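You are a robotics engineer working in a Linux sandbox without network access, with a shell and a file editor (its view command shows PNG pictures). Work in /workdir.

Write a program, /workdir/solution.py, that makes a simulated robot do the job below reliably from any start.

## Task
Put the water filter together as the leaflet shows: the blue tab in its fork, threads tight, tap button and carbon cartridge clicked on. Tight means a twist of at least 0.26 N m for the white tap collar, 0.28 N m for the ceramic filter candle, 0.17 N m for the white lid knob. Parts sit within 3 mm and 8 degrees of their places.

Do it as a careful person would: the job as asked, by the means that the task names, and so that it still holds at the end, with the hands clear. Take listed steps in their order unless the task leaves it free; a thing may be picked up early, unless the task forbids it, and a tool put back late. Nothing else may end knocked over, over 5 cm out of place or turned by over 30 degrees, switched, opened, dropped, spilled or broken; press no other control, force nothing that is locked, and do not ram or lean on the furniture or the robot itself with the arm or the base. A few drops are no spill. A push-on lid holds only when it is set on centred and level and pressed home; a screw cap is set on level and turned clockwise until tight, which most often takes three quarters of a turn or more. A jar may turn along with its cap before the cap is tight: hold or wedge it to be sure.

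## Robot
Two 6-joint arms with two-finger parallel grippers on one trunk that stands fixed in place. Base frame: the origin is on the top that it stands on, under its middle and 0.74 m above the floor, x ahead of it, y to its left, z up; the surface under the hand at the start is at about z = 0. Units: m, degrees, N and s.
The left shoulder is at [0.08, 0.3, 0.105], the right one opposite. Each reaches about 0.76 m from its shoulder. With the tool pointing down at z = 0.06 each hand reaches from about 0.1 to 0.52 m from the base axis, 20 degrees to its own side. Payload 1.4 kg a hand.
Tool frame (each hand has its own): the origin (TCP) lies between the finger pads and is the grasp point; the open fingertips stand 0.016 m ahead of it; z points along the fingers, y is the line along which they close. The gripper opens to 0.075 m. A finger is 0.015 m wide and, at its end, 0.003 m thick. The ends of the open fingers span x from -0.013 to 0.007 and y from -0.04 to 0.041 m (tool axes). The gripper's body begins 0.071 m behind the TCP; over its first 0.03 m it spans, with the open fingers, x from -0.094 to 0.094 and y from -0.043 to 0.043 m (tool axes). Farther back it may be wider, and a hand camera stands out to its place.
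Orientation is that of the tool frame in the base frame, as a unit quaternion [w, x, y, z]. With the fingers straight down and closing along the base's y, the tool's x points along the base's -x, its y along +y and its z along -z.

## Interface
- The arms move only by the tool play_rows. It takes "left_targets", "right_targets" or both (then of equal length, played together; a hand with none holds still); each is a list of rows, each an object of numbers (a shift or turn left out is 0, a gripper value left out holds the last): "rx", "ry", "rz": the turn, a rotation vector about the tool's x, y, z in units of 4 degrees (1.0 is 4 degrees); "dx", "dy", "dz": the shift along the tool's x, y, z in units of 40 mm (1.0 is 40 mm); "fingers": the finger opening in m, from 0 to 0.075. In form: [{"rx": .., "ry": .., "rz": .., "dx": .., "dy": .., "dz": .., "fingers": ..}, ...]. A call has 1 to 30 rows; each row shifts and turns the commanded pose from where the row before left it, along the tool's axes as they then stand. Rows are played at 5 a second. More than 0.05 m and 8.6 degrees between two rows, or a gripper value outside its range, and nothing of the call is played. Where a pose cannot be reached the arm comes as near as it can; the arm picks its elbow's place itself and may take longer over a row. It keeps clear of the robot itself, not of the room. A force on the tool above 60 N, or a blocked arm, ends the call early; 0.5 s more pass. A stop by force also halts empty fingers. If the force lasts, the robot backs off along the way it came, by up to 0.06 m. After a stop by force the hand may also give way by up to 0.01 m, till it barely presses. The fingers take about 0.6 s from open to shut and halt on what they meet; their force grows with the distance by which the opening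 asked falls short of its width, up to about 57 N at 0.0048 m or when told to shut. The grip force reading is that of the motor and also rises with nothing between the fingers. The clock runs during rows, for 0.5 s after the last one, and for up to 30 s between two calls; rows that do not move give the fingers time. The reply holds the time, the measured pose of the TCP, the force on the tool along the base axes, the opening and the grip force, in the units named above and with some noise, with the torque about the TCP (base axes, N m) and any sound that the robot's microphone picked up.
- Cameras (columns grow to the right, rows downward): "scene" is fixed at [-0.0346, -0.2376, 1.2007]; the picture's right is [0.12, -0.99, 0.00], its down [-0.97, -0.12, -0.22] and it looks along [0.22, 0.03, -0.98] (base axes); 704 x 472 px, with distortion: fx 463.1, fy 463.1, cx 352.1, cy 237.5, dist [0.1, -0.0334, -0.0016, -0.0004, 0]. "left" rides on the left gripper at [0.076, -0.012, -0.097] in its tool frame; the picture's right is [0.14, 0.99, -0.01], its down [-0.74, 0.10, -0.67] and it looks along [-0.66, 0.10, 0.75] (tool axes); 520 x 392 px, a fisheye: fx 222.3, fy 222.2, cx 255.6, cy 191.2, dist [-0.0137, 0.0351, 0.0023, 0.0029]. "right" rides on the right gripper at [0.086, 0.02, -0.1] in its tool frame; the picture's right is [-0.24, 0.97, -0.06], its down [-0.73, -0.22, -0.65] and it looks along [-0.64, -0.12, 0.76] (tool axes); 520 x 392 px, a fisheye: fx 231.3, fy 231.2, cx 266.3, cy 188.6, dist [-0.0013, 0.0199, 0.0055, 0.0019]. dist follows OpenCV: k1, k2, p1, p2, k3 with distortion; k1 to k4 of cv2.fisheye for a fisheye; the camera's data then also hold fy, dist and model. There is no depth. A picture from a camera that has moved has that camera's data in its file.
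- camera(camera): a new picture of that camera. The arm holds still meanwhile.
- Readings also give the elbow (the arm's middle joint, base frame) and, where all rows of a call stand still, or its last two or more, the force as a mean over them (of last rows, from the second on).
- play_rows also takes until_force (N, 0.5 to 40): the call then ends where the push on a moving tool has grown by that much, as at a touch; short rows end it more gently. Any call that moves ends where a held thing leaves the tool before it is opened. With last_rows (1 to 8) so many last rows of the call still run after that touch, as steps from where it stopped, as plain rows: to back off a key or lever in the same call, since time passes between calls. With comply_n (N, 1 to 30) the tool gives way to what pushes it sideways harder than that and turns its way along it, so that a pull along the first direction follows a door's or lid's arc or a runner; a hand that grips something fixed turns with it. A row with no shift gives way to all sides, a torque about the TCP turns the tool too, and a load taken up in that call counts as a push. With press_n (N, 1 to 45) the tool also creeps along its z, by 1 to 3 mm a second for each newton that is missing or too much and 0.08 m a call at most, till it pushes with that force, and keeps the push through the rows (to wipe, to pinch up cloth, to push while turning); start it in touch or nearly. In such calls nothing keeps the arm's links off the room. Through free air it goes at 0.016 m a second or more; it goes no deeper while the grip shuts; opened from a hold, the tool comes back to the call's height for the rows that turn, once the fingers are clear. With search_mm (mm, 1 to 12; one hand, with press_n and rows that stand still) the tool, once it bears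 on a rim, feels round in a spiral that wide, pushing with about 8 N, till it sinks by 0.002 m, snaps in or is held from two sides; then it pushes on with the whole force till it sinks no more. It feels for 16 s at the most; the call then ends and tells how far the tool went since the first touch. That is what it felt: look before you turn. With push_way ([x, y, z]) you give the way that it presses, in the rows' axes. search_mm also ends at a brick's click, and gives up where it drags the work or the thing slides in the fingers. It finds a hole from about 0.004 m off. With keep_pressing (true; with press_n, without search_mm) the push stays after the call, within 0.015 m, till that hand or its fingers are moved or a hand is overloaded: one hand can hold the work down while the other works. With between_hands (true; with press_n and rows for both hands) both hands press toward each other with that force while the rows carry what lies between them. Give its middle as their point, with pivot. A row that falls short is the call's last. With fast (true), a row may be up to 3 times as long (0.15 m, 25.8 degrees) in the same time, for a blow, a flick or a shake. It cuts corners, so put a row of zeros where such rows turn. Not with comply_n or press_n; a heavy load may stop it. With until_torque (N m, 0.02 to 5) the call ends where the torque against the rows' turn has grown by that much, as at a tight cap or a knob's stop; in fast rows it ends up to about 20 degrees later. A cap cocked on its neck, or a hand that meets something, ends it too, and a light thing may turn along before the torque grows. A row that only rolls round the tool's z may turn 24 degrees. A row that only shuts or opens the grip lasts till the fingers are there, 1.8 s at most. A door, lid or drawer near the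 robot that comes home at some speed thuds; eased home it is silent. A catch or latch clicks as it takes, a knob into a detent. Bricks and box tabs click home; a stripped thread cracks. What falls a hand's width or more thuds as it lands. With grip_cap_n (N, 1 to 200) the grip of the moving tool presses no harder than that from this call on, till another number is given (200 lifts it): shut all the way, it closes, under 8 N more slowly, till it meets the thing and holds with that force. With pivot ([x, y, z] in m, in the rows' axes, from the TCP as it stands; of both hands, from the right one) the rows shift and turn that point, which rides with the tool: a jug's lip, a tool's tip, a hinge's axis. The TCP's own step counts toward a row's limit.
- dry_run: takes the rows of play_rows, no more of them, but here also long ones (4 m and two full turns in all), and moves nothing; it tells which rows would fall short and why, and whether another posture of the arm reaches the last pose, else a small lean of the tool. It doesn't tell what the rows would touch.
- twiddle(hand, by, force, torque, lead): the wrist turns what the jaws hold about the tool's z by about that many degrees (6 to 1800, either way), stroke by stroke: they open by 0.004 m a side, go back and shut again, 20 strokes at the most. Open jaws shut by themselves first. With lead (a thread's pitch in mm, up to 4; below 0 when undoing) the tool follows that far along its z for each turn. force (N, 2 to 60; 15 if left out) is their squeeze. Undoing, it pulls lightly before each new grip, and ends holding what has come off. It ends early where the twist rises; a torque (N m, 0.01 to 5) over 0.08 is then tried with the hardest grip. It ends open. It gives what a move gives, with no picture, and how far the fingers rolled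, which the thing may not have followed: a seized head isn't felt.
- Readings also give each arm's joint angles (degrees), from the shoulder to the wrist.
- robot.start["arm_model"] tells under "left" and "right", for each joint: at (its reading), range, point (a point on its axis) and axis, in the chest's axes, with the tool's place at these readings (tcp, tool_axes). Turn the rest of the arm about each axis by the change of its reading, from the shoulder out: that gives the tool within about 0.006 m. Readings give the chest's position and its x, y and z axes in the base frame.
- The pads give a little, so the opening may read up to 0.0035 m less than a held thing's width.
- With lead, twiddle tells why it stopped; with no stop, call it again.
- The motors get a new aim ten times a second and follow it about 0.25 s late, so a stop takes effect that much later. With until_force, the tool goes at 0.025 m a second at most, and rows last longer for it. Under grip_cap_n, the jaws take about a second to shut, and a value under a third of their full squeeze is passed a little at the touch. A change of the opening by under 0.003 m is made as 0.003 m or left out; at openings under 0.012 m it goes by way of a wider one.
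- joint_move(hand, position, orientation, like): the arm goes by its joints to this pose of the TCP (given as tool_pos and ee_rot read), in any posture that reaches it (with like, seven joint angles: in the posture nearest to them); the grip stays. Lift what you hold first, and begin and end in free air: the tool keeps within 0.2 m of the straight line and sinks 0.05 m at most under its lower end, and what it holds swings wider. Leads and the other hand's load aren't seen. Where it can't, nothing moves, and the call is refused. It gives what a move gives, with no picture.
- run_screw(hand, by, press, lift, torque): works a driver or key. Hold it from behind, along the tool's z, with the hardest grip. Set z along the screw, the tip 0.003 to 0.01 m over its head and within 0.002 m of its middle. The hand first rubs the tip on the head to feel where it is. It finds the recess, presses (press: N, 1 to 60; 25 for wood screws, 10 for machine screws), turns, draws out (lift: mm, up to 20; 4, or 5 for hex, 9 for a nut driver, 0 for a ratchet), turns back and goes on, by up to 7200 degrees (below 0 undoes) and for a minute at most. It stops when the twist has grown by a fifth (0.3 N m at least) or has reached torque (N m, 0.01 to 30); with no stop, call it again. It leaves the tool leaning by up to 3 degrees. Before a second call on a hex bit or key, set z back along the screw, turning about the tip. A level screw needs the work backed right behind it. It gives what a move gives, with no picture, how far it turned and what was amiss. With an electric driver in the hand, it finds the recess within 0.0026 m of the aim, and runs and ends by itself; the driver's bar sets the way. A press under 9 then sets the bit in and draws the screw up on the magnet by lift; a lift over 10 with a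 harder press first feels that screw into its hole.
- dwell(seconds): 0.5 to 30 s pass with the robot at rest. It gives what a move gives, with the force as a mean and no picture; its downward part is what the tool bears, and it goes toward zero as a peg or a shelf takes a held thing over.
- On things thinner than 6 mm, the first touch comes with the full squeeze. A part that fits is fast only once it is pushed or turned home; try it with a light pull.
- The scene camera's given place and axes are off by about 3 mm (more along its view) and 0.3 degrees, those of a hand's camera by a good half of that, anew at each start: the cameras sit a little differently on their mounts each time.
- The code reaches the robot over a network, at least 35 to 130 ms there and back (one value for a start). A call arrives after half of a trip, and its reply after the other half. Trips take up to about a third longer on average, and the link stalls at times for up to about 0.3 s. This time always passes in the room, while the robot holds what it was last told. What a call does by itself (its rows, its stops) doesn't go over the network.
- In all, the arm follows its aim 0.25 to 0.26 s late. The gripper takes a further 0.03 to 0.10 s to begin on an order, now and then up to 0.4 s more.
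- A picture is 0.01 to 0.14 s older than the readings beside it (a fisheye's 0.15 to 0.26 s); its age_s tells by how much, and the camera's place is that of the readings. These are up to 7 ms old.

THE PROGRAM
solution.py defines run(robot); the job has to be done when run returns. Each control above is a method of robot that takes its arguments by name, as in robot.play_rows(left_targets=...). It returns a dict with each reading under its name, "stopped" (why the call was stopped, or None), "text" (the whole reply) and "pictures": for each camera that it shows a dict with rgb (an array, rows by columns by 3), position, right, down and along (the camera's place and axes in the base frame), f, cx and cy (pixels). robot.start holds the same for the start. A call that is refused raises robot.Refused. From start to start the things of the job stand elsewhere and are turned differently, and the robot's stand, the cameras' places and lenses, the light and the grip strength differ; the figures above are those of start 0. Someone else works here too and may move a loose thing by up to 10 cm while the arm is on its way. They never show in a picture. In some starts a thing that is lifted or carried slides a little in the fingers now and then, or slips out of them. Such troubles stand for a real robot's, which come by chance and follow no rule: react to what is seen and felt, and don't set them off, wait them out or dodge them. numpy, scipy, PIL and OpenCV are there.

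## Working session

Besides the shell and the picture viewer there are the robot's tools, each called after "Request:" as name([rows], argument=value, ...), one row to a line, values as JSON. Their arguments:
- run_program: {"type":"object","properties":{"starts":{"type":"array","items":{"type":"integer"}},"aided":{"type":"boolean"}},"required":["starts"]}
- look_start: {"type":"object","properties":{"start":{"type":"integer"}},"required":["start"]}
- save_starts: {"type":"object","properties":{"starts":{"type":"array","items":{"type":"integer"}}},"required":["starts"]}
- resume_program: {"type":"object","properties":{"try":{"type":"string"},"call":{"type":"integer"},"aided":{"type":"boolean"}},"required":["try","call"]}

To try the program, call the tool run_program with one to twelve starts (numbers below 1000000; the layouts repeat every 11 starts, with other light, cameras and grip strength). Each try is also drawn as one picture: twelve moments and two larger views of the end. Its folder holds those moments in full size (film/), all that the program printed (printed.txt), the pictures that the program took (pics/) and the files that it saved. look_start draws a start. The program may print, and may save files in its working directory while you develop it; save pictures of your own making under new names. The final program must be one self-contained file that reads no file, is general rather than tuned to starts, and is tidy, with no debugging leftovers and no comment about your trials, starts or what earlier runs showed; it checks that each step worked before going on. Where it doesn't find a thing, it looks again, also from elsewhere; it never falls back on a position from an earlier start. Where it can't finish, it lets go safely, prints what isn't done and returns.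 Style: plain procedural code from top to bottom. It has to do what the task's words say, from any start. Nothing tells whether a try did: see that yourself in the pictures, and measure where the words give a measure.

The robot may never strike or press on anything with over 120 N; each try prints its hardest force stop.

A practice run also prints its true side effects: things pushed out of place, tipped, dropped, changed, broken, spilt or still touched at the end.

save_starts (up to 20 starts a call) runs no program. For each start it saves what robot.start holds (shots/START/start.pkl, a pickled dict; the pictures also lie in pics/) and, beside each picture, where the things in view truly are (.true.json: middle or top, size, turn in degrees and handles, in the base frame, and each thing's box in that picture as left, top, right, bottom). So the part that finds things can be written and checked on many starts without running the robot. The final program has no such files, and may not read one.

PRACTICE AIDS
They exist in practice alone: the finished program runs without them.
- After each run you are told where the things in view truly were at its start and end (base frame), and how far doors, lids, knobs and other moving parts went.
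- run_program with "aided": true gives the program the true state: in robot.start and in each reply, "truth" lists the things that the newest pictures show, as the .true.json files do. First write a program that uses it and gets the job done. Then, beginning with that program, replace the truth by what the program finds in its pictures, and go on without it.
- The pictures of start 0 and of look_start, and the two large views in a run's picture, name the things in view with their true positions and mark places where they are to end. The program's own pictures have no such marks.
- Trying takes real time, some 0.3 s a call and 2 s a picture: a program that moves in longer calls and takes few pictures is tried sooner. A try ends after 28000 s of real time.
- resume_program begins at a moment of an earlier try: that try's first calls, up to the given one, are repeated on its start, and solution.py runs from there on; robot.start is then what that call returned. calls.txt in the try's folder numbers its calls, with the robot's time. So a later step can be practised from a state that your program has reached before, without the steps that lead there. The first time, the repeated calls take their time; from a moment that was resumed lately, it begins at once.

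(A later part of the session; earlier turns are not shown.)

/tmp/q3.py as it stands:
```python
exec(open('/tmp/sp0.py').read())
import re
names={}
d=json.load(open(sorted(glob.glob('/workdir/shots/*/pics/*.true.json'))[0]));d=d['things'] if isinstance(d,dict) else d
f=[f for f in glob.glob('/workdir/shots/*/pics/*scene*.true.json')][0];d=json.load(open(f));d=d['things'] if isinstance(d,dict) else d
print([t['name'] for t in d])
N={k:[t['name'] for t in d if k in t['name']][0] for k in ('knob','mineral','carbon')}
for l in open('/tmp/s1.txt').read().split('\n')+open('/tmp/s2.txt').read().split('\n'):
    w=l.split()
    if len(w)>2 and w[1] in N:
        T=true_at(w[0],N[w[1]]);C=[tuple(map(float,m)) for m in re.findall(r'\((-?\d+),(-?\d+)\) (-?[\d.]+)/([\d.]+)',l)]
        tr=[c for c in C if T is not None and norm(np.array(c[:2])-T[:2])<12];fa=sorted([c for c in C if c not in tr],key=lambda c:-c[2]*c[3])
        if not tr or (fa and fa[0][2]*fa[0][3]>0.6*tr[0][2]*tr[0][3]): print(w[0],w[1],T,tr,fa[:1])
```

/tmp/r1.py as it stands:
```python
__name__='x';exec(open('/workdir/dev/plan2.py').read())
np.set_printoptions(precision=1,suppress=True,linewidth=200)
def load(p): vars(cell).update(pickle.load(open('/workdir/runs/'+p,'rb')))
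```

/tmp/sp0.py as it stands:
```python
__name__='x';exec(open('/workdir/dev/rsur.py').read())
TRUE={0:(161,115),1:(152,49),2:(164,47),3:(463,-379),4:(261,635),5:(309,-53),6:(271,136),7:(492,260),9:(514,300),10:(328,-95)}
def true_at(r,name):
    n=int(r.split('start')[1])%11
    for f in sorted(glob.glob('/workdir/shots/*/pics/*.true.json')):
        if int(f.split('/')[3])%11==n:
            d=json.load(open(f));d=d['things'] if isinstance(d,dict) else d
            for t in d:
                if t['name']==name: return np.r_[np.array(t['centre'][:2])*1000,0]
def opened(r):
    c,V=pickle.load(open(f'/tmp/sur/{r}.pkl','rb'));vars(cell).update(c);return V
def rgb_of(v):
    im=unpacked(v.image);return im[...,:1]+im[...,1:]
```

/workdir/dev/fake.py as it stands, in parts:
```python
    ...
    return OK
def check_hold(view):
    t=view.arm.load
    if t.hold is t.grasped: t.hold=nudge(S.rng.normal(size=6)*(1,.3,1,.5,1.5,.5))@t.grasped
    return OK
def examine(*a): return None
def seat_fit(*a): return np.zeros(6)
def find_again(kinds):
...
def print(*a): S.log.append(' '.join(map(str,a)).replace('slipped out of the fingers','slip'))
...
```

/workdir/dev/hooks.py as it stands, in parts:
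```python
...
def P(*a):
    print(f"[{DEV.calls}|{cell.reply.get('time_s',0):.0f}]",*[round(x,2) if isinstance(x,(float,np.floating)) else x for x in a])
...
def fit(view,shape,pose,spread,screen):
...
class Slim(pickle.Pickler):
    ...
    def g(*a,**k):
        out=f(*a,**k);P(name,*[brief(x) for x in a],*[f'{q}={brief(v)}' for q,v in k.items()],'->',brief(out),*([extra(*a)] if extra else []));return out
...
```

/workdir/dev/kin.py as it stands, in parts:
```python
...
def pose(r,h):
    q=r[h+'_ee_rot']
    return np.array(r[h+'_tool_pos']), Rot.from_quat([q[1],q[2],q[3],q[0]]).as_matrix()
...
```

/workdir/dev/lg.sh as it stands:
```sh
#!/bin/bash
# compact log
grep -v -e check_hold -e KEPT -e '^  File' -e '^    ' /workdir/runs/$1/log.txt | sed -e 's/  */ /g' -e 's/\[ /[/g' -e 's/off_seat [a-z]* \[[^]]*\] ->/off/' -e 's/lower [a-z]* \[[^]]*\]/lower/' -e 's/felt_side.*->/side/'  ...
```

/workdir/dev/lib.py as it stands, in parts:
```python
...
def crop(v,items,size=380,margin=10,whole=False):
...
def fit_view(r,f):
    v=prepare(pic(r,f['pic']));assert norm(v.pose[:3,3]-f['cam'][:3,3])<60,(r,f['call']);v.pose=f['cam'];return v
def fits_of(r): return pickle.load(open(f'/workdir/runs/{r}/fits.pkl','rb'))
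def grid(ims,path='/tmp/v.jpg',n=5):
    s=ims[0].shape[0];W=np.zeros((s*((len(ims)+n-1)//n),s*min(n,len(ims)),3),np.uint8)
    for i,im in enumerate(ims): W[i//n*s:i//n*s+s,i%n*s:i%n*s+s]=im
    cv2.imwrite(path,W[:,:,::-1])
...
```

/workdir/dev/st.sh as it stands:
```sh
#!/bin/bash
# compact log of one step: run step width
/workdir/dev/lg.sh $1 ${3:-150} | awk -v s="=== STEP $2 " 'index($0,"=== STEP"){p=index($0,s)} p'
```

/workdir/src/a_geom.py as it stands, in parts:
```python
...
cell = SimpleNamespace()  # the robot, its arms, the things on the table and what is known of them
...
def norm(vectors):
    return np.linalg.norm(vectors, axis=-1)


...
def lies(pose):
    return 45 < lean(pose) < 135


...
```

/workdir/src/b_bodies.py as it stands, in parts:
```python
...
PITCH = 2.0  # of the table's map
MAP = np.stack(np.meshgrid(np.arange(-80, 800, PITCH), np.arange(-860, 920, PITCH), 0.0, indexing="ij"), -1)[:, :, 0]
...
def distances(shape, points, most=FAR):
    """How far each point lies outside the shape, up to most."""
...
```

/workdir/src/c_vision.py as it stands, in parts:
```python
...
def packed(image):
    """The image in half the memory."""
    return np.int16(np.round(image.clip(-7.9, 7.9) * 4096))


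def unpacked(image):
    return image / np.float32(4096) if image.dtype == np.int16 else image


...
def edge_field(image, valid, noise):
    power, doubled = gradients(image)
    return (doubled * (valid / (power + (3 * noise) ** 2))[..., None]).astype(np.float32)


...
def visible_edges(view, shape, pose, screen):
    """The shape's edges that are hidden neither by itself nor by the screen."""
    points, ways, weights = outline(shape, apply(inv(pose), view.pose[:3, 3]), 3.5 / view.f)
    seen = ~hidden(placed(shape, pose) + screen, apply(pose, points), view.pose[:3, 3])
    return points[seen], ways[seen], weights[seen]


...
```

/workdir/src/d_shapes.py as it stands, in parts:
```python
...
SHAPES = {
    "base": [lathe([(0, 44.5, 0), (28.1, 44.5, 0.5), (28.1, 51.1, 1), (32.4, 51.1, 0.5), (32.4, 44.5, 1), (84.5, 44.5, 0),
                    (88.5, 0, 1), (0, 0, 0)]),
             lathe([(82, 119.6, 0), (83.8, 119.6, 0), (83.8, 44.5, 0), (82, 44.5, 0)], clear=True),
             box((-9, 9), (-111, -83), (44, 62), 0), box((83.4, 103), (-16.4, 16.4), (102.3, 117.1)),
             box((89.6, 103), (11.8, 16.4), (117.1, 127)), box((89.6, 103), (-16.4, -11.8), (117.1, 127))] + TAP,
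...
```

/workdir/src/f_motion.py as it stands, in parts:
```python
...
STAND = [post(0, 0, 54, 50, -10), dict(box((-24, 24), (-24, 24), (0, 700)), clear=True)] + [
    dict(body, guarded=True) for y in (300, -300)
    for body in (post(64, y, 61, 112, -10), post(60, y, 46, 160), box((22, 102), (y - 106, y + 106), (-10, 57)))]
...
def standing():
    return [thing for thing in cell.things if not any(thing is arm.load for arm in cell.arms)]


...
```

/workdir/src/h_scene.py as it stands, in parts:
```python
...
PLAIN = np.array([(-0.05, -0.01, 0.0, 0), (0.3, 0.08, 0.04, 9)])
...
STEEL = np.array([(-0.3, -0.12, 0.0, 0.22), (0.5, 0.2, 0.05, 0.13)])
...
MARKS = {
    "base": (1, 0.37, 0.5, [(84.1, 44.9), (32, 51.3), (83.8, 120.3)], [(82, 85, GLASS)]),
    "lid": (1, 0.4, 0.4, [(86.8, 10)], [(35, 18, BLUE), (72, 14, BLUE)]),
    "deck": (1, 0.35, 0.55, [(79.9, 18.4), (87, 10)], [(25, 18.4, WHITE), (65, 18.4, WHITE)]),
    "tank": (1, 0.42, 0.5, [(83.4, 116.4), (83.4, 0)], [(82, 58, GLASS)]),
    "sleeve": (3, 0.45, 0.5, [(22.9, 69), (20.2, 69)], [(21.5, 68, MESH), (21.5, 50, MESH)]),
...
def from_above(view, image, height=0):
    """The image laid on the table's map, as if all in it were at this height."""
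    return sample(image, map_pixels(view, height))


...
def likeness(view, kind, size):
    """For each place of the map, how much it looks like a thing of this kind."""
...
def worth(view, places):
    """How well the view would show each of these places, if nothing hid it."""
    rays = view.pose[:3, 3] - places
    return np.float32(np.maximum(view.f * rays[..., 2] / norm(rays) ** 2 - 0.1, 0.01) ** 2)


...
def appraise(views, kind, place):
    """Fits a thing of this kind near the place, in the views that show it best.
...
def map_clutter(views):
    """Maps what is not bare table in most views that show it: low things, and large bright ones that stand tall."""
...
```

```bash
cd /workdir; sed -i "s/^N=.*/N={'knob':'white lid knob','mineral':'mineral stone cartridge','carbon':'black carbon cartridge'}/" /tmp/q3.py; python3 /tmp/q3.py | tail -n +2; grep -h "start69 \(mineral\|carbon\)" /tmp/s?.txt | cut -c1-120;  dev/st.sh 075_start69 5 200 | head -8;  dev/st.sh 075_start65 0 200 | head -8
```

```text
072_start37 knob None [] [(177.0, 420.0, 0.85, 0.94)]
074_start39 knob None [] [(141.0, 295.0, 0.62, 0.79)]
074_start42 knob None [] [(75.0, 620.0, 0.78, 0.84)]
074_start44 knob None [] [(201.0, -179.0, 0.79, 0.96)]
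074_start44 carbon [290. 137.   0.] [(290.0, 137.0, 0.53, 0.67)] [(303.0, -683.0, 0.56, 0.44)]
074_start45 knob None [] [(177.0, 13.0, 0.86, 0.93)]
074_start46 knob None [] [(161.0, 380.0, 0.86, 0.86)]
074_start49 knob None [] [(397.0, 446.0, 0.73, 0.91)]
074_start52 knob None [] [(130.0, 453.0, 0.86, 0.93)]
075_start60 knob None [] [(396.0, 447.0, 0.84, 0.94)]
075_start60 carbon [402. 625.   0.] [(402.0, 626.0, 0.44, 0.67)] [(350.0, -710.0, 0.41, 0.48)]
075_start61 knob None [] [(142.0, 293.0, 0.78, 0.83)]
075_start61 carbon [146. 404.   0.] [(145.0, 407.0, 0.55, 0.61)] [(205.0, -581.0, 0.56, 0.43)]
075_start62 knob None [] [(268.0, 528.0, 0.87, 0.9)]
075_start64 knob None [] [(74.0, 620.0, 0.89, 0.92)]
075_start65 knob None [] [(73.0, 433.0, 0.85, 0.83)]
075_start65 carbon [483. 358.   0.] [(482.0, 358.0, 0.46, 0.64)] [(478.0, -601.0, 0.52, 0.47)]
075_start66 knob None [] [(201.0, -178.0, 0.74, 0.93)]
075_start66 carbon [290. 137.   0.] [(289.0, 138.0, 0.66, 0.69)] [(237.0, -428.0, 0.61, 0.5)]
075_start67 knob None [] [(179.0, 14.0, 0.68, 0.78)]
075_start68 knob None [] [(160.0, 381.0, 0.81, 0.94)]
075_start69 knob None [] [(286.0, 339.0, 0.9, 0.93)]
075_start69 carbon [391. 362.   0.] [(391.0, 363.0, 0.45, 0.63)] [(151.0, -514.0, 0.63, 0.47)]
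075_start70 knob None [] [(176.0, 419.0, 0.86, 0.94)]
075_start69 mineral (149,200) 0.75/0.59 (-95,-597) 0.10/0.92 (619,59) 0.19/0.88 (-92,-550) 0.08/0.92 (-78,-650) 0.01/0.9
075_start69 carbon (391,363) 0.45/0.63 (151,-514) 0.63/0.47 (142,-632) 0.49/0.47 (355,-733) 0.34/0.44 (268,-514) 0.56/0.
[497|793] === STEP 5 ('carbon', 0)
[497|793] next_carry carbon [435.7 -37.1 73. ] -> (carbon[151. -515. 0.] plan(right w0 t16 -70>110 sFalse m34) None)
[500|800] examine view carbon[151. -515. 0.] [150.9 -515. 0. ] 15 -> fit(0.31 v3.3 l90)
carbon: the carbon is not where it was seen
[585|899] survey -> view missing []
[585|899] next_carry carbon [435.7 -37.1 73. ] -> (carbon[390. 363. 0.] plan(left w0 t28 -10>40 sFalse m32) None)
[590|914] examine view carbon[391. 362. -0.] [391.5 362.4 -0.2] 5 -> fit(0.48 v0.0 l0)
[591|914] go_above carbon[391. 362. -0.] plan(left w0 t28 -10>40 sFalse m32) -> True
[83|96] === STEP 0 ('seal', 0)
[83|96] next_carry seal [241.8 227. 65.6] -> (seal[479. 260. -2.] plan(left w0 t0 60>70 sFalse m19) [200. 660. -1.6])
[88|135] examine view seal[480. 261. -2.] [479.8 260.8 -1.8] 5 -> fit(0.94 v0.0 l0)
[91|138] go_above seal[480. 260. -2.] plan(left w0 t0 60>70 sFalse m19) -> True
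[94|144] lower 3 -> 4.1 F[0.4 1.2 5.2] T[-0.1, -0.14, 0.04] o44.2 z13.0
[95|147] grip left seal 0 -> None F[-1.3 0.8 5.2] T[0.01, 0.03, -0.02] o18.2 z12.9
[101|162] lower -> 14.2 F[0.4 0.3 5.4] T[0.01, 0.07, -0.02] o18.2 z13.6
[105|166] set_down left [200. 660. -1.6] 70.0 -> None
```

```bash
cd /workdir; rm -rf /tmp/sur; mv /tmp/sur2 /tmp/sur; grep -n "PITCH\b.*=\|^MAP\|^COARSE_MAP" src/*.py | head -4; cat > /tmp/q4.py <<'E'
exec(open('/tmp/sp0.py').read())
def peaks(views,kind,most=60):
    weights = [worth(view, MAP) * cv2.blur(np.float32(from_above(view, view.valid, 12)), (15, 15)) ** 4 for view in views]
    alike = sum(weight * cv2.dilate(likeness(view, kind, cell.size), None, iterations=DIL) for view, weight in zip(views, weights)) / (sum(weights) + 1e-5)
    for place, radius in (footprint(it) for it in standing() if footprint(it)[1] < 60):
        alike[norm(MAP[..., :2] - place) < radius + 3] = -9
    alike[(distances(cell.clutter[1:], MAP - (30, 0, 0)) <= 0) | (distances(STAND, MAP) <= 0)] = -9
    found=[]
    while len(found) < most:
        place = MAP[np.unravel_index(alike.argmax(), alike.shape)];found.append((alike.max(),place))
        alike[norm(MAP - place) < 24] = -9
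    return found
S=[(0, 26, STEEL), (5, 38, STEEL), (0, 52, STEEL)]
BARE=np.array([(-0.1, -0.01, 0.0, 0.03), (0.3, 0.08, 0.04, 0.1)])
ST2=np.array([(-0.25, -0.10, 0.0, 0.14), (0.4, 0.13, 0.05, 0.10)]);S2=[(0, 26, ST2), (5, 38, ST2), (0, 52, ST2)]
VAR={'old':(2,[(9.3,37)],S+[(22,30,PLAIN)]),'dil1':(1,[(9.3,37)],S+[(22,30,PLAIN)]),'foot':(2,[(9.3,37)],S+[(22,30,PLAIN),(14,0,PLAIN)]),
 'bare':(2,[(9.3,37)],S+[(22,30,BARE),(16,0,BARE)]),'st2':(2,[(9.3,37)],S2+[(22,30,BARE),(16,0,BARE)]),'st2d1':(1,[(9.3,37)],S2+[(22,30,BARE),(16,0,BARE)])}
if __name__=='x' and len(sys.argv)>1 and 'q4' in sys.argv[0]:
  for r in sys.argv[1:]:
    V=opened(r);T=true_at(r,'tap spindle');out=[]
    for n,(DIL,rings,cols) in VAR.items():
        MARKS['spindle']=(1,0.18,0.5,rings,cols);P=peaks(V,'spindle');k=[i for i,(a,p) in enumerate(P) if norm(p-T)<9]
        out.append(f"{n}: "+(f"#{k[0]} {P[k[0]][0]-P[1 if k[0]==0 else 0][0]:+.2f}" if k else '--'))
    print(r,' | '.join(out),flush=True)
E
(python3 /tmp/q4.py 075_start62 074_start42 075_start60 074_start46 > /tmp/s1.txt 2>&1 &  python3 /tmp/q4.py 075_start64 075_start65 075_start68 075_start61 > /tmp/s2.txt 2>&1; wait); cat /tmp/s1.txt /tmp/s2.txt
```

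```text
src/b_bodies.py:6:PITCH = 2.0  # of the table's map
src/b_bodies.py:7:MAP = np.stack(np.meshgrid(np.arange(-80, 800, PITCH), np.arange(-860, 920, PITCH), 0.0, indexing="ij"), -1)[:, :, 0]
src/b_bodies.py:8:COARSE_MAP = cv2.resize(MAP, None, fx=0.1, fy=0.1, interpolation=cv2.INTER_AREA)
075_start62 old: #11 -0.16 | dil1: #9 -0.14 | foot: #15 -0.28 | bare: #8 -0.22 | st2: #10 -0.24 | st2d1: #7 -0.25
074_start42 old: #3 -0.08 | dil1: #2 -0.11 | foot: #5 -0.13 | bare: #2 -0.04 | st2: #3 -0.14 | st2d1: #4 -0.16
075_start60 old: #0 +0.25 | dil1: #0 +0.26 | foot: #0 +0.21 | bare: #0 +0.29 | st2: #0 +0.31 | st2d1: #0 +0.29
074_start46 old: #0 +0.33 | dil1: #0 +0.33 | foot: #0 +0.30 | bare: #0 +0.40 | st2: #0 +0.52 | st2d1: #0 +0.52
075_start64 old: #10 -0.10 | dil1: #8 -0.11 | foot: #13 -0.16 | bare: #4 -0.10 | st2: #3 -0.02 | st2d1: #4 -0.06
075_start65 old: #0 +0.11 | dil1: #0 +0.12 | foot: #0 +0.12 | bare: #0 +0.17 | st2: #0 +0.12 | st2d1: #0 +0.11
075_start68 old: #0 +0.40 | dil1: #0 +0.37 | foot: #0 +0.37 | bare: #0 +0.41 | st2: #0 +0.40 | st2d1: #0 +0.40
075_start61 old: #0 +0.35 | dil1: #0 +0.35 | foot: #0 +0.39 | bare: #0 +0.43 | st2: #0 +0.38 | st2d1: #0 +0.35
```

```bash
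cd /workdir; cat > /tmp/q5.py <<'E'
exec(open('/tmp/q4.py').read())
DIL,rings,cols=VAR['bare'];MARKS['spindle']=(1,0.18,0.5,rings,cols)
for r in sys.argv[1:]:
    V=opened(r);T=true_at(r,'tap spindle');P=[p for a,p in peaks(V,'spindle',20)]
    for n,(sg,k) in {'old':(0,1),'k.5':(0,0.5),'k.25':(0,0.25),'s.8k.3':(0.8,0.3)}.items():
        for v in V:
            im=unpacked(v.image);v.field=packed(edge_field(cv2.GaussianBlur(im,(0,0),sg) if sg else im,v.valid,v.noise*k))
        C=[appraise(V,'spindle',p) for p in P];tr=[c for c in C if norm(c[2][:2,3]-T[:2])<9];fa=sorted([c for c in C if norm(c[2][:2,3]-T[:2])>=9],key=lambda c:-c[0]*c[1])
        print(r,n,'true',[f'{s:.2f}/{c:.2f}' for s,c,p in tr],' '.join(f"({p[0,3]:.0f},{p[1,3]:.0f}) {s:.2f}/{c:.2f}" for s,c,p in fa[:3]),flush=True)
E
(python3 /tmp/q5.py 075_start62 074_start42 074_start46 > /tmp/s1.txt 2>&1 &  python3 /tmp/q5.py 075_start64 075_start65 075_start61 > /tmp/s2.txt 2>&1; wait); cat /tmp/s1.txt /tmp/s2.txt
```

```text
075_start62 old true ['0.25/0.63'] (274,-434) 0.24/0.64 (377,-600) 0.31/0.42 (259,-302) 0.18/0.72
075_start62 k.5 true ['0.29/0.64'] (274,-433) 0.26/0.64 (238,-374) 0.21/0.71 (271,505) 0.21/0.68
075_start62 k.25 true ['0.32/0.64'] (275,-433) 0.27/0.64 (344,-355) 0.21/0.69 (258,-301) 0.20/0.73
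075_start62 s.8k.3 true ['0.29/0.63'] (274,-433) 0.26/0.64 (238,-373) 0.23/0.71 (342,-357) 0.22/0.67
074_start42 old true ['0.33/0.64'] (306,-346) 0.24/0.62 (580,114) 0.17/0.75 (567,360) 0.16/0.77
074_start42 k.5 true ['0.36/0.64'] (306,-346) 0.25/0.62 (192,-333) 0.22/0.68 (580,114) 0.17/0.75
074_start42 k.25 true ['0.37/0.64'] (306,-346) 0.24/0.62 (192,-333) 0.21/0.68 (311,-280) 0.20/0.67
074_start42 s.8k.3 true ['0.33/0.64'] (192,-333) 0.23/0.68 (305,-346) 0.26/0.61 (311,-280) 0.20/0.67
074_start46 old true ['0.40/0.88'] (312,-545) 0.31/0.65 (233,-523) 0.19/0.71 (346,-423) 0.20/0.69
074_start46 k.5 true ['0.43/0.88'] (312,-546) 0.32/0.65 (346,-422) 0.21/0.69 (230,-430) 0.20/0.66
074_start46 k.25 true ['0.44/0.88'] (312,-545) 0.33/0.65 (233,-523) 0.21/0.71 (347,-423) 0.20/0.69
074_start46 s.8k.3 true ['0.41/0.88'] (312,-545) 0.32/0.65 (233,-523) 0.22/0.70 (346,-423) 0.20/0.69
075_start64 old true ['0.24/0.70'] (192,-333) 0.24/0.66 (315,-283) 0.21/0.65 (564,361) 0.18/0.72
075_start64 k.5 true ['0.28/0.70'] (192,-333) 0.25/0.66 (315,-283) 0.23/0.65 (564,361) 0.20/0.72
075_start64 k.25 true ['0.29/0.70'] (192,-333) 0.25/0.66 (315,-283) 0.23/0.65 (564,361) 0.21/0.72
075_start64 s.8k.3 true ['0.27/0.70'] (191,-333) 0.26/0.66 (304,-340) 0.23/0.63 (315,-283) 0.22/0.65
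075_start65 old true ['0.38/0.81'] (373,-341) 0.20/0.68 (270,-261) 0.17/0.75 (328,-229) 0.16/0.72
075_start65 k.5 true ['0.43/0.81'] (272,-265) 0.21/0.76 (373,-340) 0.21/0.68 (328,-230) 0.19/0.72
075_start65 k.25 true ['0.44/0.81'] (327,-229) 0.21/0.72 (373,-340) 0.21/0.68 (272,-265) 0.19/0.76
075_start65 s.8k.3 true ['0.40/0.81'] (373,-340) 0.22/0.68 (329,-230) 0.19/0.72 (270,-262) 0.17/0.76
075_start61 old true ['0.44/0.82'] (332,-517) 0.29/0.56 (224,-458) 0.27/0.55 (213,-577) 0.27/0.53
075_start61 k.5 true ['0.47/0.82'] (332,-517) 0.30/0.56 (225,-459) 0.29/0.56 (302,-596) 0.30/0.49
075_start61 k.25 true ['0.48/0.82'] (332,-517) 0.29/0.56 (225,-457) 0.27/0.55 (302,-596) 0.30/0.49
075_start61 s.8k.3 true ['0.43/0.82'] (333,-517) 0.30/0.55 (213,-577) 0.28/0.53 (225,-458) 0.27/0.55
```

```bash
cd /workdir; sed -n '/^def heap/,/^def /p' src/b_bodies.py; cat > /tmp/q6.py <<'E'
exec(open('/tmp/q4.py').read())
DIL,rings,cols=VAR['bare'];MARKS['spindle']=(1,0.18,0.5,rings,cols)
for r in sys.argv[1:]:
    V=opened(r);T=true_at(r,'tap spindle');map_clutter(V);P=[p for a,p in peaks(V,'spindle',20)]
    C=[appraise(V,'spindle',p) for p in P];tr=[c for c in C if norm(c[2][:2,3]-T[:2])<9];fa=sorted([c for c in C if norm(c[2][:2,3]-T[:2])>=9],key=lambda c:-c[0]*c[1])
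    dens=cv2.GaussianBlur(np.float32(~cell.bare),(0,0),7)
    def d(p): i=tuple(np.int32((p[:2,3]-MAP[0,0,:2])/PITCH).clip(0,np.array(MAP.shape[:2])-1));return f"c{distances(cell.clutter[:1],p[None,:3,3])[0]:.0f} d{dens[i]:.2f} p{min(norm(footprint(it)[0]-p[:2,3])-footprint(it)[1] for it in standing()):.0f}"
    print(r[-2:],'true',[f'{s:.2f}/{c:.2f} {d(p)}' for s,c,p in tr],' | '.join(f"{s:.2f}/{c:.2f} {d(p)}" for s,c,p in fa[:4]),flush=True)
E
L=$(ls /tmp/sur | sed 's/.pkl//'); A=$(echo $L | cut -d' ' -f1-9); B=$(echo $L | cut -d' ' -f10-); (python3 /tmp/q6.py $A > /tmp/s1.txt 2>&1 &  python3 /tmp/q6.py $B > /tmp/s2.txt 2>&1; wait); cat /tmp/s1.txt /tmp/s2.txt
```

```text
def heap(area, height, slope=0.0):
    """A body of this height that covers an area of the table's map, and leans away from the robot by this slope."""
    pose = np.eye(4)
    pose[0, 2] = slope
    return {"map": cv2.distanceTransform(np.uint8(~area), cv2.DIST_L2, 5).clip(0, 999) * PITCH, "pose": pose, "clear": True,
            "low": MAP[0, 0] - 20 * UP, "high": MAP[-1, -1] + height * UP}


def placed(shape, pose):
37 true ['0.47/0.83 c0 d0.18 p97'] 0.20/0.59 c0 d0.31 p77 | 0.19/0.61 c0 d0.41 p180 | 0.17/0.66 c0 d0.84 p138 | 0.16/0.68 c0 d0.99 p153
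39 true ['0.44/0.86 c0 d0.09 p55'] 0.36/0.56 c0 d0.51 p160 | 0.26/0.63 c0 d0.25 p156 | 0.24/0.61 c0 d0.40 p75 | 0.21/0.63 c0 d0.46 p38
42 true ['0.33/0.64 c30 d0.16 p12'] 0.24/0.62 c0 d0.46 p180 | 0.17/0.75 c0 d0.87 p98 | 0.16/0.77 c2 d0.97 p88 | 0.18/0.67 c0 d0.48 p115
44 true ['0.48/0.82 c0 d0.08 p104'] 0.19/0.66 c0 d0.94 p66 | 0.22/0.55 c0 d0.49 p83 | 0.22/0.56 c0 d0.37 p202 | 0.20/0.53 c0 d0.47 p90
45 true ['0.45/0.83 c2 d0.07 p27'] 0.23/0.65 c0 d0.40 p211 | 0.24/0.60 c0 d0.43 p100 | 0.22/0.59 c0 d0.42 p104 | 0.19/0.67 c0 d0.92 p70
46 true ['0.40/0.88 c60 d0.00 p42'] 0.31/0.65 c0 d0.66 p214 | 0.19/0.71 c0 d0.29 p195 | 0.20/0.66 c0 d0.47 p107 | 0.20/0.69 c0 d0.36 p108
49 true ['0.46/0.78 c0 d0.10 p41', '0.34/0.81 c0 d0.09 p48'] 0.29/0.54 c0 d0.48 p128 | 0.27/0.55 c0 d0.50 p128 | 0.27/0.52 c0 d0.53 p187 | 0.16/0.68 c0 d0.84 p112
52 true ['0.36/0.88 c46 d0.00 p50'] 0.26/0.62 c0 d0.37 p124 | 0.24/0.62 c0 d0.29 p93 | 0.25/0.59 c0 d0.46 p109 | 0.20/0.58 c0 d0.48 p185
60 true ['0.40/0.85 c60 d0.00 p41'] 0.24/0.64 c0 d0.48 p128 | 0.29/0.50 c0 d0.58 p244 | 0.29/0.48 c0 d0.61 p244 | 0.21/0.67 c0 d0.94 p117
61 true ['0.44/0.82 c0 d0.08 p55'] 0.29/0.56 c0 d0.50 p74 | 0.27/0.55 c0 d0.43 p40 | 0.27/0.53 c0 d0.43 p156 | 0.29/0.49 c0 d0.62 p159
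62 true ['0.25/0.63 c60 d0.00 p30'] 0.25/0.64 c0 d0.61 p177 | 0.31/0.42 c0 d0.61 p371 | 0.18/0.72 c0 d0.28 p62 | 0.18/0.70 c0 d0.42 p106
64 true ['0.24/0.70 c34 d0.06 p15'] 0.24/0.66 c0 d0.33 p199 | 0.21/0.65 c2 d0.35 p117 | 0.18/0.72 c2 d0.97 p86 | 0.18/0.69 c0 d0.78 p95
65 true ['0.38/0.81 c60 d0.00 p61'] 0.20/0.68 c0 d0.30 p203 | 0.17/0.75 c0 d0.27 p74 | 0.16/0.72 c0 d0.29 p107 | 0.15/0.74 c0 d0.23 p151
66 true ['0.53/0.83 c60 d0.00 p105'] 0.24/0.57 c0 d0.29 p81 | 0.22/0.59 c0 d0.37 p99 | 0.21/0.57 c0 d0.27 p82 | 0.17/0.68 c0 d0.98 p75
67 true ['0.53/0.82 c0 d0.14 p27'] 0.24/0.67 c0 d0.27 p137 | 0.26/0.61 c2 d0.42 p169 | 0.24/0.67 c0 d0.55 p219 | 0.27/0.54 c0 d0.49 p100
68 true ['0.39/0.82 c0 d0.14 p41'] 0.21/0.64 c0 d0.47 p104 | 0.19/0.65 c0 d0.45 p190 | 0.20/0.57 c0 d0.57 p202 | 0.20/0.57 c0 d0.71 p218
69 true ['0.48/0.88 c0 d0.17 p58', '0.38/0.87 c2 d0.12 p55'] 0.31/0.67 c0 d0.41 p125 | 0.31/0.59 c0 d0.34 p95 | 0.27/0.67 c0 d0.41 p125 | 0.23/0.75 c0 d0.98 p115
70 true ['0.47/0.85 c0 d0.14 p97', '0.47/0.85 c0 d0.14 p97'] 0.18/0.61 c0 d0.35 p79 | 0.19/0.56 c0 d0.62 p130 | 0.18/0.58 c0 d0.40 p198 | 0.17/0.63 c0 d0.52 p45
```

```bash
cd /workdir; cat > /tmp/q7.py <<'E'
exec(open('/tmp/sp0.py').read())
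for r in sys.argv[1:]:
    F=[f for f in fits_of(r) if abs(f['shape'][0]['high'][0]-9.3)<0.1];T=true_at(r,'tap spindle')
    L=[f for f in F if f['who']=='locate' and norm(f['pose'][:2,3]-T[:2])<10][:1]
    X=sorted([f for f in F if f['who'] in('examine','locate') and norm(f['found'].pose[:2,3]-T[:2])>70],key=lambda f:-f['found'].score)
    X=[f for f in X if not lies(f['pose'])][:5]+[f for f in X if lies(f['pose'])][:3]
    S=[f for f in F if f['who'] in('seat_fit','check_hold')]
    for f in L+X:
        v=fit_view(r,f);out=[]
        for k in (1,0.6,0.4,0.25):
            v.field=edge_field(v.image,v.valid,v.noise*k);g=fit(v,f['shape'],f['pose'],f['spread'],f['screen']);out.append(f'{g.score:.2f} v{norm(g.values):.1f}')
        print(r,'TRUE ' if any(f is l for l in L) else 'false',f['who'],'lies' if lies(f['pose']) else '    ',len(visible_edges(v,f['shape'],g.pose,f['screen'])[0]),' | '.join(out))
    print('   ',[(f['who'][0],round(f['found'].score,2)) for f in S])
E
python3 /tmp/q7.py 075_start64 075_start62 075_start60 075_start61 075_start65 074_start42 074_start45 075_start69
```

```text
075_start64 TRUE  locate      101 0.28 v0.2 | 0.34 v0.2 | 0.38 v0.2 | 0.41 v0.2
075_start64 false examine      64 0.34 v2.3 | 0.37 v2.3 | 0.39 v2.3 | 0.40 v2.3
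075_start64 false examine      63 0.30 v2.6 | 0.33 v2.6 | 0.34 v2.6 | 0.35 v2.6
075_start64 false examine      80 0.26 v1.1 | 0.31 v1.1 | 0.35 v1.1 | 0.36 v1.1
075_start64 false examine      61 0.28 v2.4 | 0.28 v2.4 | 0.30 v2.3 | 0.31 v2.3
075_start64 false examine      62 0.28 v2.1 | 0.31 v2.1 | 0.31 v2.1 | 0.31 v2.1
075_start64 false examine lies 27 0.42 v0.2 | 0.46 v0.2 | 0.43 v2.3 | 0.45 v2.3
075_start64 false examine lies 58 0.52 v4.7 | 0.57 v4.7 | 0.58 v4.7 | 0.60 v4.7
075_start64 false examine lies 34 0.53 v2.7 | 0.63 v2.7 | 0.37 v2.6 | 0.40 v2.6
    []
075_start62 false examine      97 0.67 v3.2 | 0.75 v3.2 | 0.79 v3.2 | 0.82 v3.2
075_start62 false examine      93 0.41 v0.7 | 0.47 v0.7 | 0.51 v0.7 | 0.53 v0.7
075_start62 false examine      91 0.40 v0.3 | 0.44 v0.3 | 0.46 v0.3 | 0.47 v0.3Traceback (most recent call last):
  File "/tmp/q7.py", line 9, in <module>
    v=fit_view(r,f);out=[]
  File "<string>", line 21, in fit_view
AssertionError: ('075_start62', 476)
```

```bash
cd /workdir; cat > /tmp/q8.py <<'E'
exec(open('/tmp/sp0.py').read())
ims=[]
for r in ['075_start62','075_start64']:
    F=[f for f in fits_of(r) if abs(f['shape'][0]['high'][0]-9.3)<0.1];T=true_at(r,'tap spindle')
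    X=sorted([f for f in F if f['who'] in('examine','locate')],key=lambda f:-f['found'].score+0.007*f['found'].values@f['found'].values)
    seen=[]
    for f in X:
        if any(norm(f['found'].pose[:2,3]-s)<30 for s in seen): continue
        try: v=fit_view(r,f)
        except AssertionError: continue
        seen.append(f['found'].pose[:2,3])
        e=visible_edges(v,f['shape'],f['found'].pose,f['screen'])
        if not len(e[0]): continue
        a=crop(v,[(f['found'].pose,(e[0][::2],e[1][::2]))],250,25);cv2.putText(a,f"{r[-2:]} c{f['call']} {f['found'].score:.2f} {f['found'].pose[:2,3].round()}",(2,14),0,0.45,(255,255,0),1);ims.append(a)
        if len(seen)==6: break
grid(ims,n=6)
E
python3 /tmp/q8.py; dev/st.sh 075_start62 1 170 | grep -v "examine.*fit(0.[012]\|examine.*fit(-" | head -40
```

```text
[165|248] === STEP 1 ('spindle', 0)
[165|248] next_carry spindle [280.2 245.6 51.4] -> (spindle[273. -435. -0.] plan(right w0 t44 40>-180 sFalse m17) None)
[182|269] calibrate right -> None base est [392.4 203.5 -0.1] -110.7 size 0.968 true [366. 205. 61.] tilt 0 yaw -110.0 [-0.002, 0.124]
spindle: the spindle is not where it was seen
[270|371] survey -> view missing []
[270|371] next_carry spindle [279.9 245.9 51.4] -> (spindle[258. -301. -0.] plan(right w0 t44 50>-180 sFalse m29) None)
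spindle: the spindle is not where it was seen
[360|484] survey -> view missing []
[360|484] next_carry spindle [279.9 245.9 51.4] -> (spindle[237. -371. -0.] plan(right w0 t44 40>-180 sFalse m28) None)
spindle: the spindle is not where it was seen
[450|597] survey -> view missing ['spindle']
[455|611] look_at [276. -448. -0.1] -> view
[455|611] examine view spindle [240. -468. -0.1] 11 -> fit(0.31 v0.9 l83)
[458|618] look_at [236.9 -461.4 -0.1] -> view
[461|623] look_at [176. -468. -0.1] -> view
[464|636] look_at [240. -372. -0.1] -> view
[464|636] examine view spindle [240. -372. -0.1] 11 -> fit(0.41 v0.7 l0)
[467|640] look_at [238.5 -364.8 -0.1] -> view
[467|640] examine view spindle [238.5 -364.8 -0.1] 5 -> fit(0.40 v0.3 l0)
[470|648] look_at [140. -364. -0.1] -> view
[473|658] look_at [348. -364. -0.1] -> view
[473|658] examine view spindle[239. -364. -0.] [356. -420. -0.1] 11 -> fit(0.36 v1.0 l83)
[476|664] look_at [363.7 -424.6 -0.1] -> view
[476|664] examine view spindle[239. -364. -0.] [364. -304. -0.1] 11 -> fit(0.37 v1.7 l0)
[479|673] look_at [350.6 -316.9 -0.1] -> view
[479|673] examine view spindle[239. -364. -0.] [350.6 -316.9 -0.1] 5 -> fit(0.59 v3.2 l0)
[479|673] search spindle view -> None [('spindle[360. -304. -0.]', 0)] true [(([492., 260., 28.]), 0, 59.0, [-0.002, 0.057])]
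[479|673] next_carry spindle [279.9 245.9 51.4] -> (spindle[360. -304. -0.] plan(right w0 t44 -70>-180 sFalse m28) None)
[482|679] examine view spindle[360. -304. -0.] [360.1 -304. -0.1] 15 -> fit(0.33 v1.6 l83)
spindle: the spindle is not where it was seen
[482|679] FAILED spindle Trouble('the spindle could not be fitted')
```

View /tmp/v.jpg

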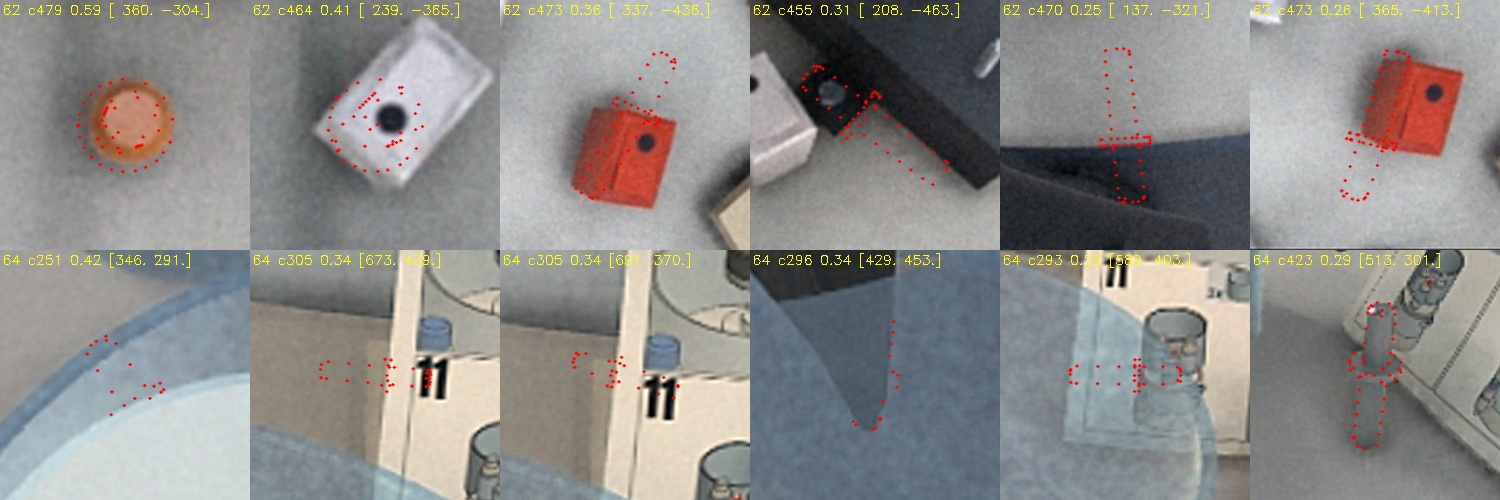

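```bash
cd /workdir; cp -r src old/v17; cat > /tmp/q9.py <<'E'
exec(open('/tmp/r1.py').read())
from collections import defaultdict
D=defaultdict(list)
K={round(float(SHAPES[k][0]['high'][0]+1000*SHAPES[k][0]['high'][2]),1):k for k in SHAPES}
for r in [r for r in RUNS if r[:3] in('074','075')]:
    best={}
    for f in fits_of(r):
        k=K.get(round(float(f['shape'][0]['high'][0]+1000*f['shape'][0]['high'][2]),1),'?')
        if f['who'] in('locate','check_hold','seat_fit'): key=(k,f['who'],f['pic']);best[key]=max(best.get(key,-1),f['found'].score)
    for (k,w,p),s in best.items(): D[k,w].append(s)
for key in sorted(D):
    a=np.sort(D[key]);print(key,len(a),'low',' '.join(f'{x:.2f}' for x in a[:7]),'p10 %.2f med %.2f'%(np.percentile(a,10),np.median(a)))
E
python3 /tmp/q9.py; cat dev/ed.py
```

```text
('base', 'locate') 1064 low 0.36 0.38 0.38 0.39 0.39 0.39 0.39 p10 0.50 med 0.60
('button', 'check_hold') 64 low 0.54 0.54 0.55 0.55 0.56 0.57 0.57 p10 0.57 med 0.68
('button', 'locate') 17 low 0.88 0.89 0.90 0.90 0.91 0.92 0.92 p10 0.89 med 0.93
('button', 'seat_fit') 28 low 0.71 0.73 0.76 0.77 0.82 0.83 0.83 p10 0.77 med 0.86
('candle', 'check_hold') 234 low 0.32 0.32 0.35 0.52 0.53 0.54 0.54 p10 0.58 med 0.69
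('candle', 'locate') 153 low 0.44 0.56 0.57 0.57 0.57 0.58 0.59 p10 0.62 med 0.74
('candle', 'seat_fit') 519 low 0.18 0.24 0.25 0.45 0.48 0.48 0.49 p10 0.58 med 0.67
('carbon', 'check_hold') 62 low 0.58 0.60 0.61 0.61 0.61 0.61 0.63 p10 0.63 med 0.70
('carbon', 'locate') 22 low 0.29 0.47 0.47 0.51 0.52 0.56 0.57 p10 0.48 med 0.62
('carbon', 'seat_fit') 41 low 0.53 0.57 0.58 0.60 0.62 0.62 0.63 p10 0.62 med 0.71
('collar', 'check_hold') 91 low 0.50 0.50 0.51 0.52 0.52 0.54 0.55 p10 0.55 med 0.60
('collar', 'locate') 24 low 0.45 0.55 0.58 0.60 0.60 0.64 0.64 p10 0.59 med 0.72
('collar', 'seat_fit') 190 low 0.51 0.53 0.53 0.54 0.55 0.55 0.55 p10 0.59 med 0.65
('deck', 'check_hold') 69 low 0.51 0.52 0.53 0.54 0.55 0.55 0.56 p10 0.56 med 0.62
('deck', 'locate') 1357 low 0.00 0.00 0.00 0.00 0.24 0.25 0.27 p10 0.46 med 0.59
('deck', 'seat_fit') 16 low 0.53 0.55 0.56 0.56 0.59 0.61 0.62 p10 0.56 med 0.63
('knob', 'check_hold') 64 low 0.47 0.48 0.48 0.48 0.49 0.49 0.50 p10 0.50 med 0.56
('knob', 'locate') 33 low 0.37 0.40 0.43 0.46 0.50 0.52 0.52 p10 0.47 med 0.61
('knob', 'seat_fit') 263 low 0.34 0.38 0.38 0.38 0.38 0.39 0.39 p10 0.45 med 0.53
('lid', 'check_hold') 56 low 0.72 0.74 0.74 0.75 0.75 0.75 0.75 p10 0.75 med 0.80
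('lid', 'locate') 352 low 0.48 0.48 0.50 0.51 0.51 0.51 0.51 p10 0.57 med 0.68
('lid', 'seat_fit') 15 low 0.76 0.76 0.79 0.79 0.80 0.80 0.80 p10 0.77 med 0.81
('mineral', 'check_hold') 54 low 0.52 0.55 0.56 0.57 0.58 0.58 0.59 p10 0.59 med 0.71
('mineral', 'locate') 24 low 0.20 0.62 0.64 0.64 0.66 0.66 0.67 p10 0.64 med 0.69
('mineral', 'seat_fit') 36 low 0.47 0.51 0.52 0.56 0.57 0.58 0.59 p10 0.57 med 0.70
('seal', 'check_hold') 79 low 0.52 0.57 0.59 0.59 0.59 0.60 0.60 p10 0.60 med 0.71
('seal', 'locate') 36 low 0.00 0.45 0.59 0.67 0.73 0.82 0.86 p10 0.70 med 0.92
('seal', 'seat_fit') 109 low 0.65 0.65 0.66 0.66 0.66 0.69 0.69 p10 0.73 med 0.84
('sleeve', 'check_hold') 169 low 0.66 0.66 0.66 0.66 0.67 0.67 0.67 p10 0.69 med 0.73
('sleeve', 'locate') 63 low 0.71 0.73 0.74 0.74 0.75 0.75 0.78 p10 0.78 med 0.84
('sleeve', 'seat_fit') 53 low 0.65 0.67 0.68 0.71 0.72 0.73 0.73 p10 0.73 med 0.79
('spindle', 'check_hold') 59 low 0.45 0.45 0.46 0.47 0.47 0.48 0.49 p10 0.49 med 0.56
('spindle', 'locate') 21 low 0.07 0.21 0.23 0.23 0.28 0.37 0.41 p10 0.23 med 0.51
('spindle', 'seat_fit') 14 low 0.45 0.51 0.58 0.58 0.63 0.64 0.64 p10 0.53 med 0.64
('tank', 'check_hold') 93 low 0.23 0.39 0.40 0.41 0.41 0.42 0.42 p10 0.43 med 0.51
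('tank', 'locate') 25 low 0.48 0.49 0.54 0.56 0.57 0.57 0.58 p10 0.55 med 0.62
('tank', 'seat_fit') 16 low 0.50 0.54 0.58 0.59 0.61 0.63 0.63 p10 0.56 med 0.65
('washer', 'check_hold') 196 low 0.35 0.49 0.50 0.51 0.52 0.52 0.52 p10 0.56 med 0.64
('washer', 'locate') 72 low 0.19 0.68 0.72 0.73 0.73 0.74 0.74 p10 0.74 med 0.79
('washer', 'seat_fit') 48 low 0.76 0.77 0.77 0.77 0.79 0.79 0.81 p10 0.79 med 0.87
import glob
def sub(a,b,count=1):
    hits=[f for f in sorted(glob.glob('/workdir/src/*.py'))+['/workdir/dev/hooks.py'] if a in open(f).read()]
    assert hits,('NOT FOUND',a)
    assert sum(open(f).read().count(a) for f in hits)==count,('COUNT',a,hits)
    for f in hits:
        s=open(f).read();open(f,'w').write(s.replace(a,b))
def func(name,text):
    import re
    for f in sorted(glob.glob('/workdir/src/*.py')):
        s=open(f).read();m=re.search(r'^def '+name+r'\(.*?(?=\n\n\n\S|\n?\Z)',s,re.S|re.M)
        if m:
            new=s[:m.start()]+text.strip('\n')+s[m.end():] if text.strip() else s[:m.start()].rstrip('\n')+s[m.end():]
            open(f,'w').write(new);return
    assert 0,('NO FUNC',name)
```

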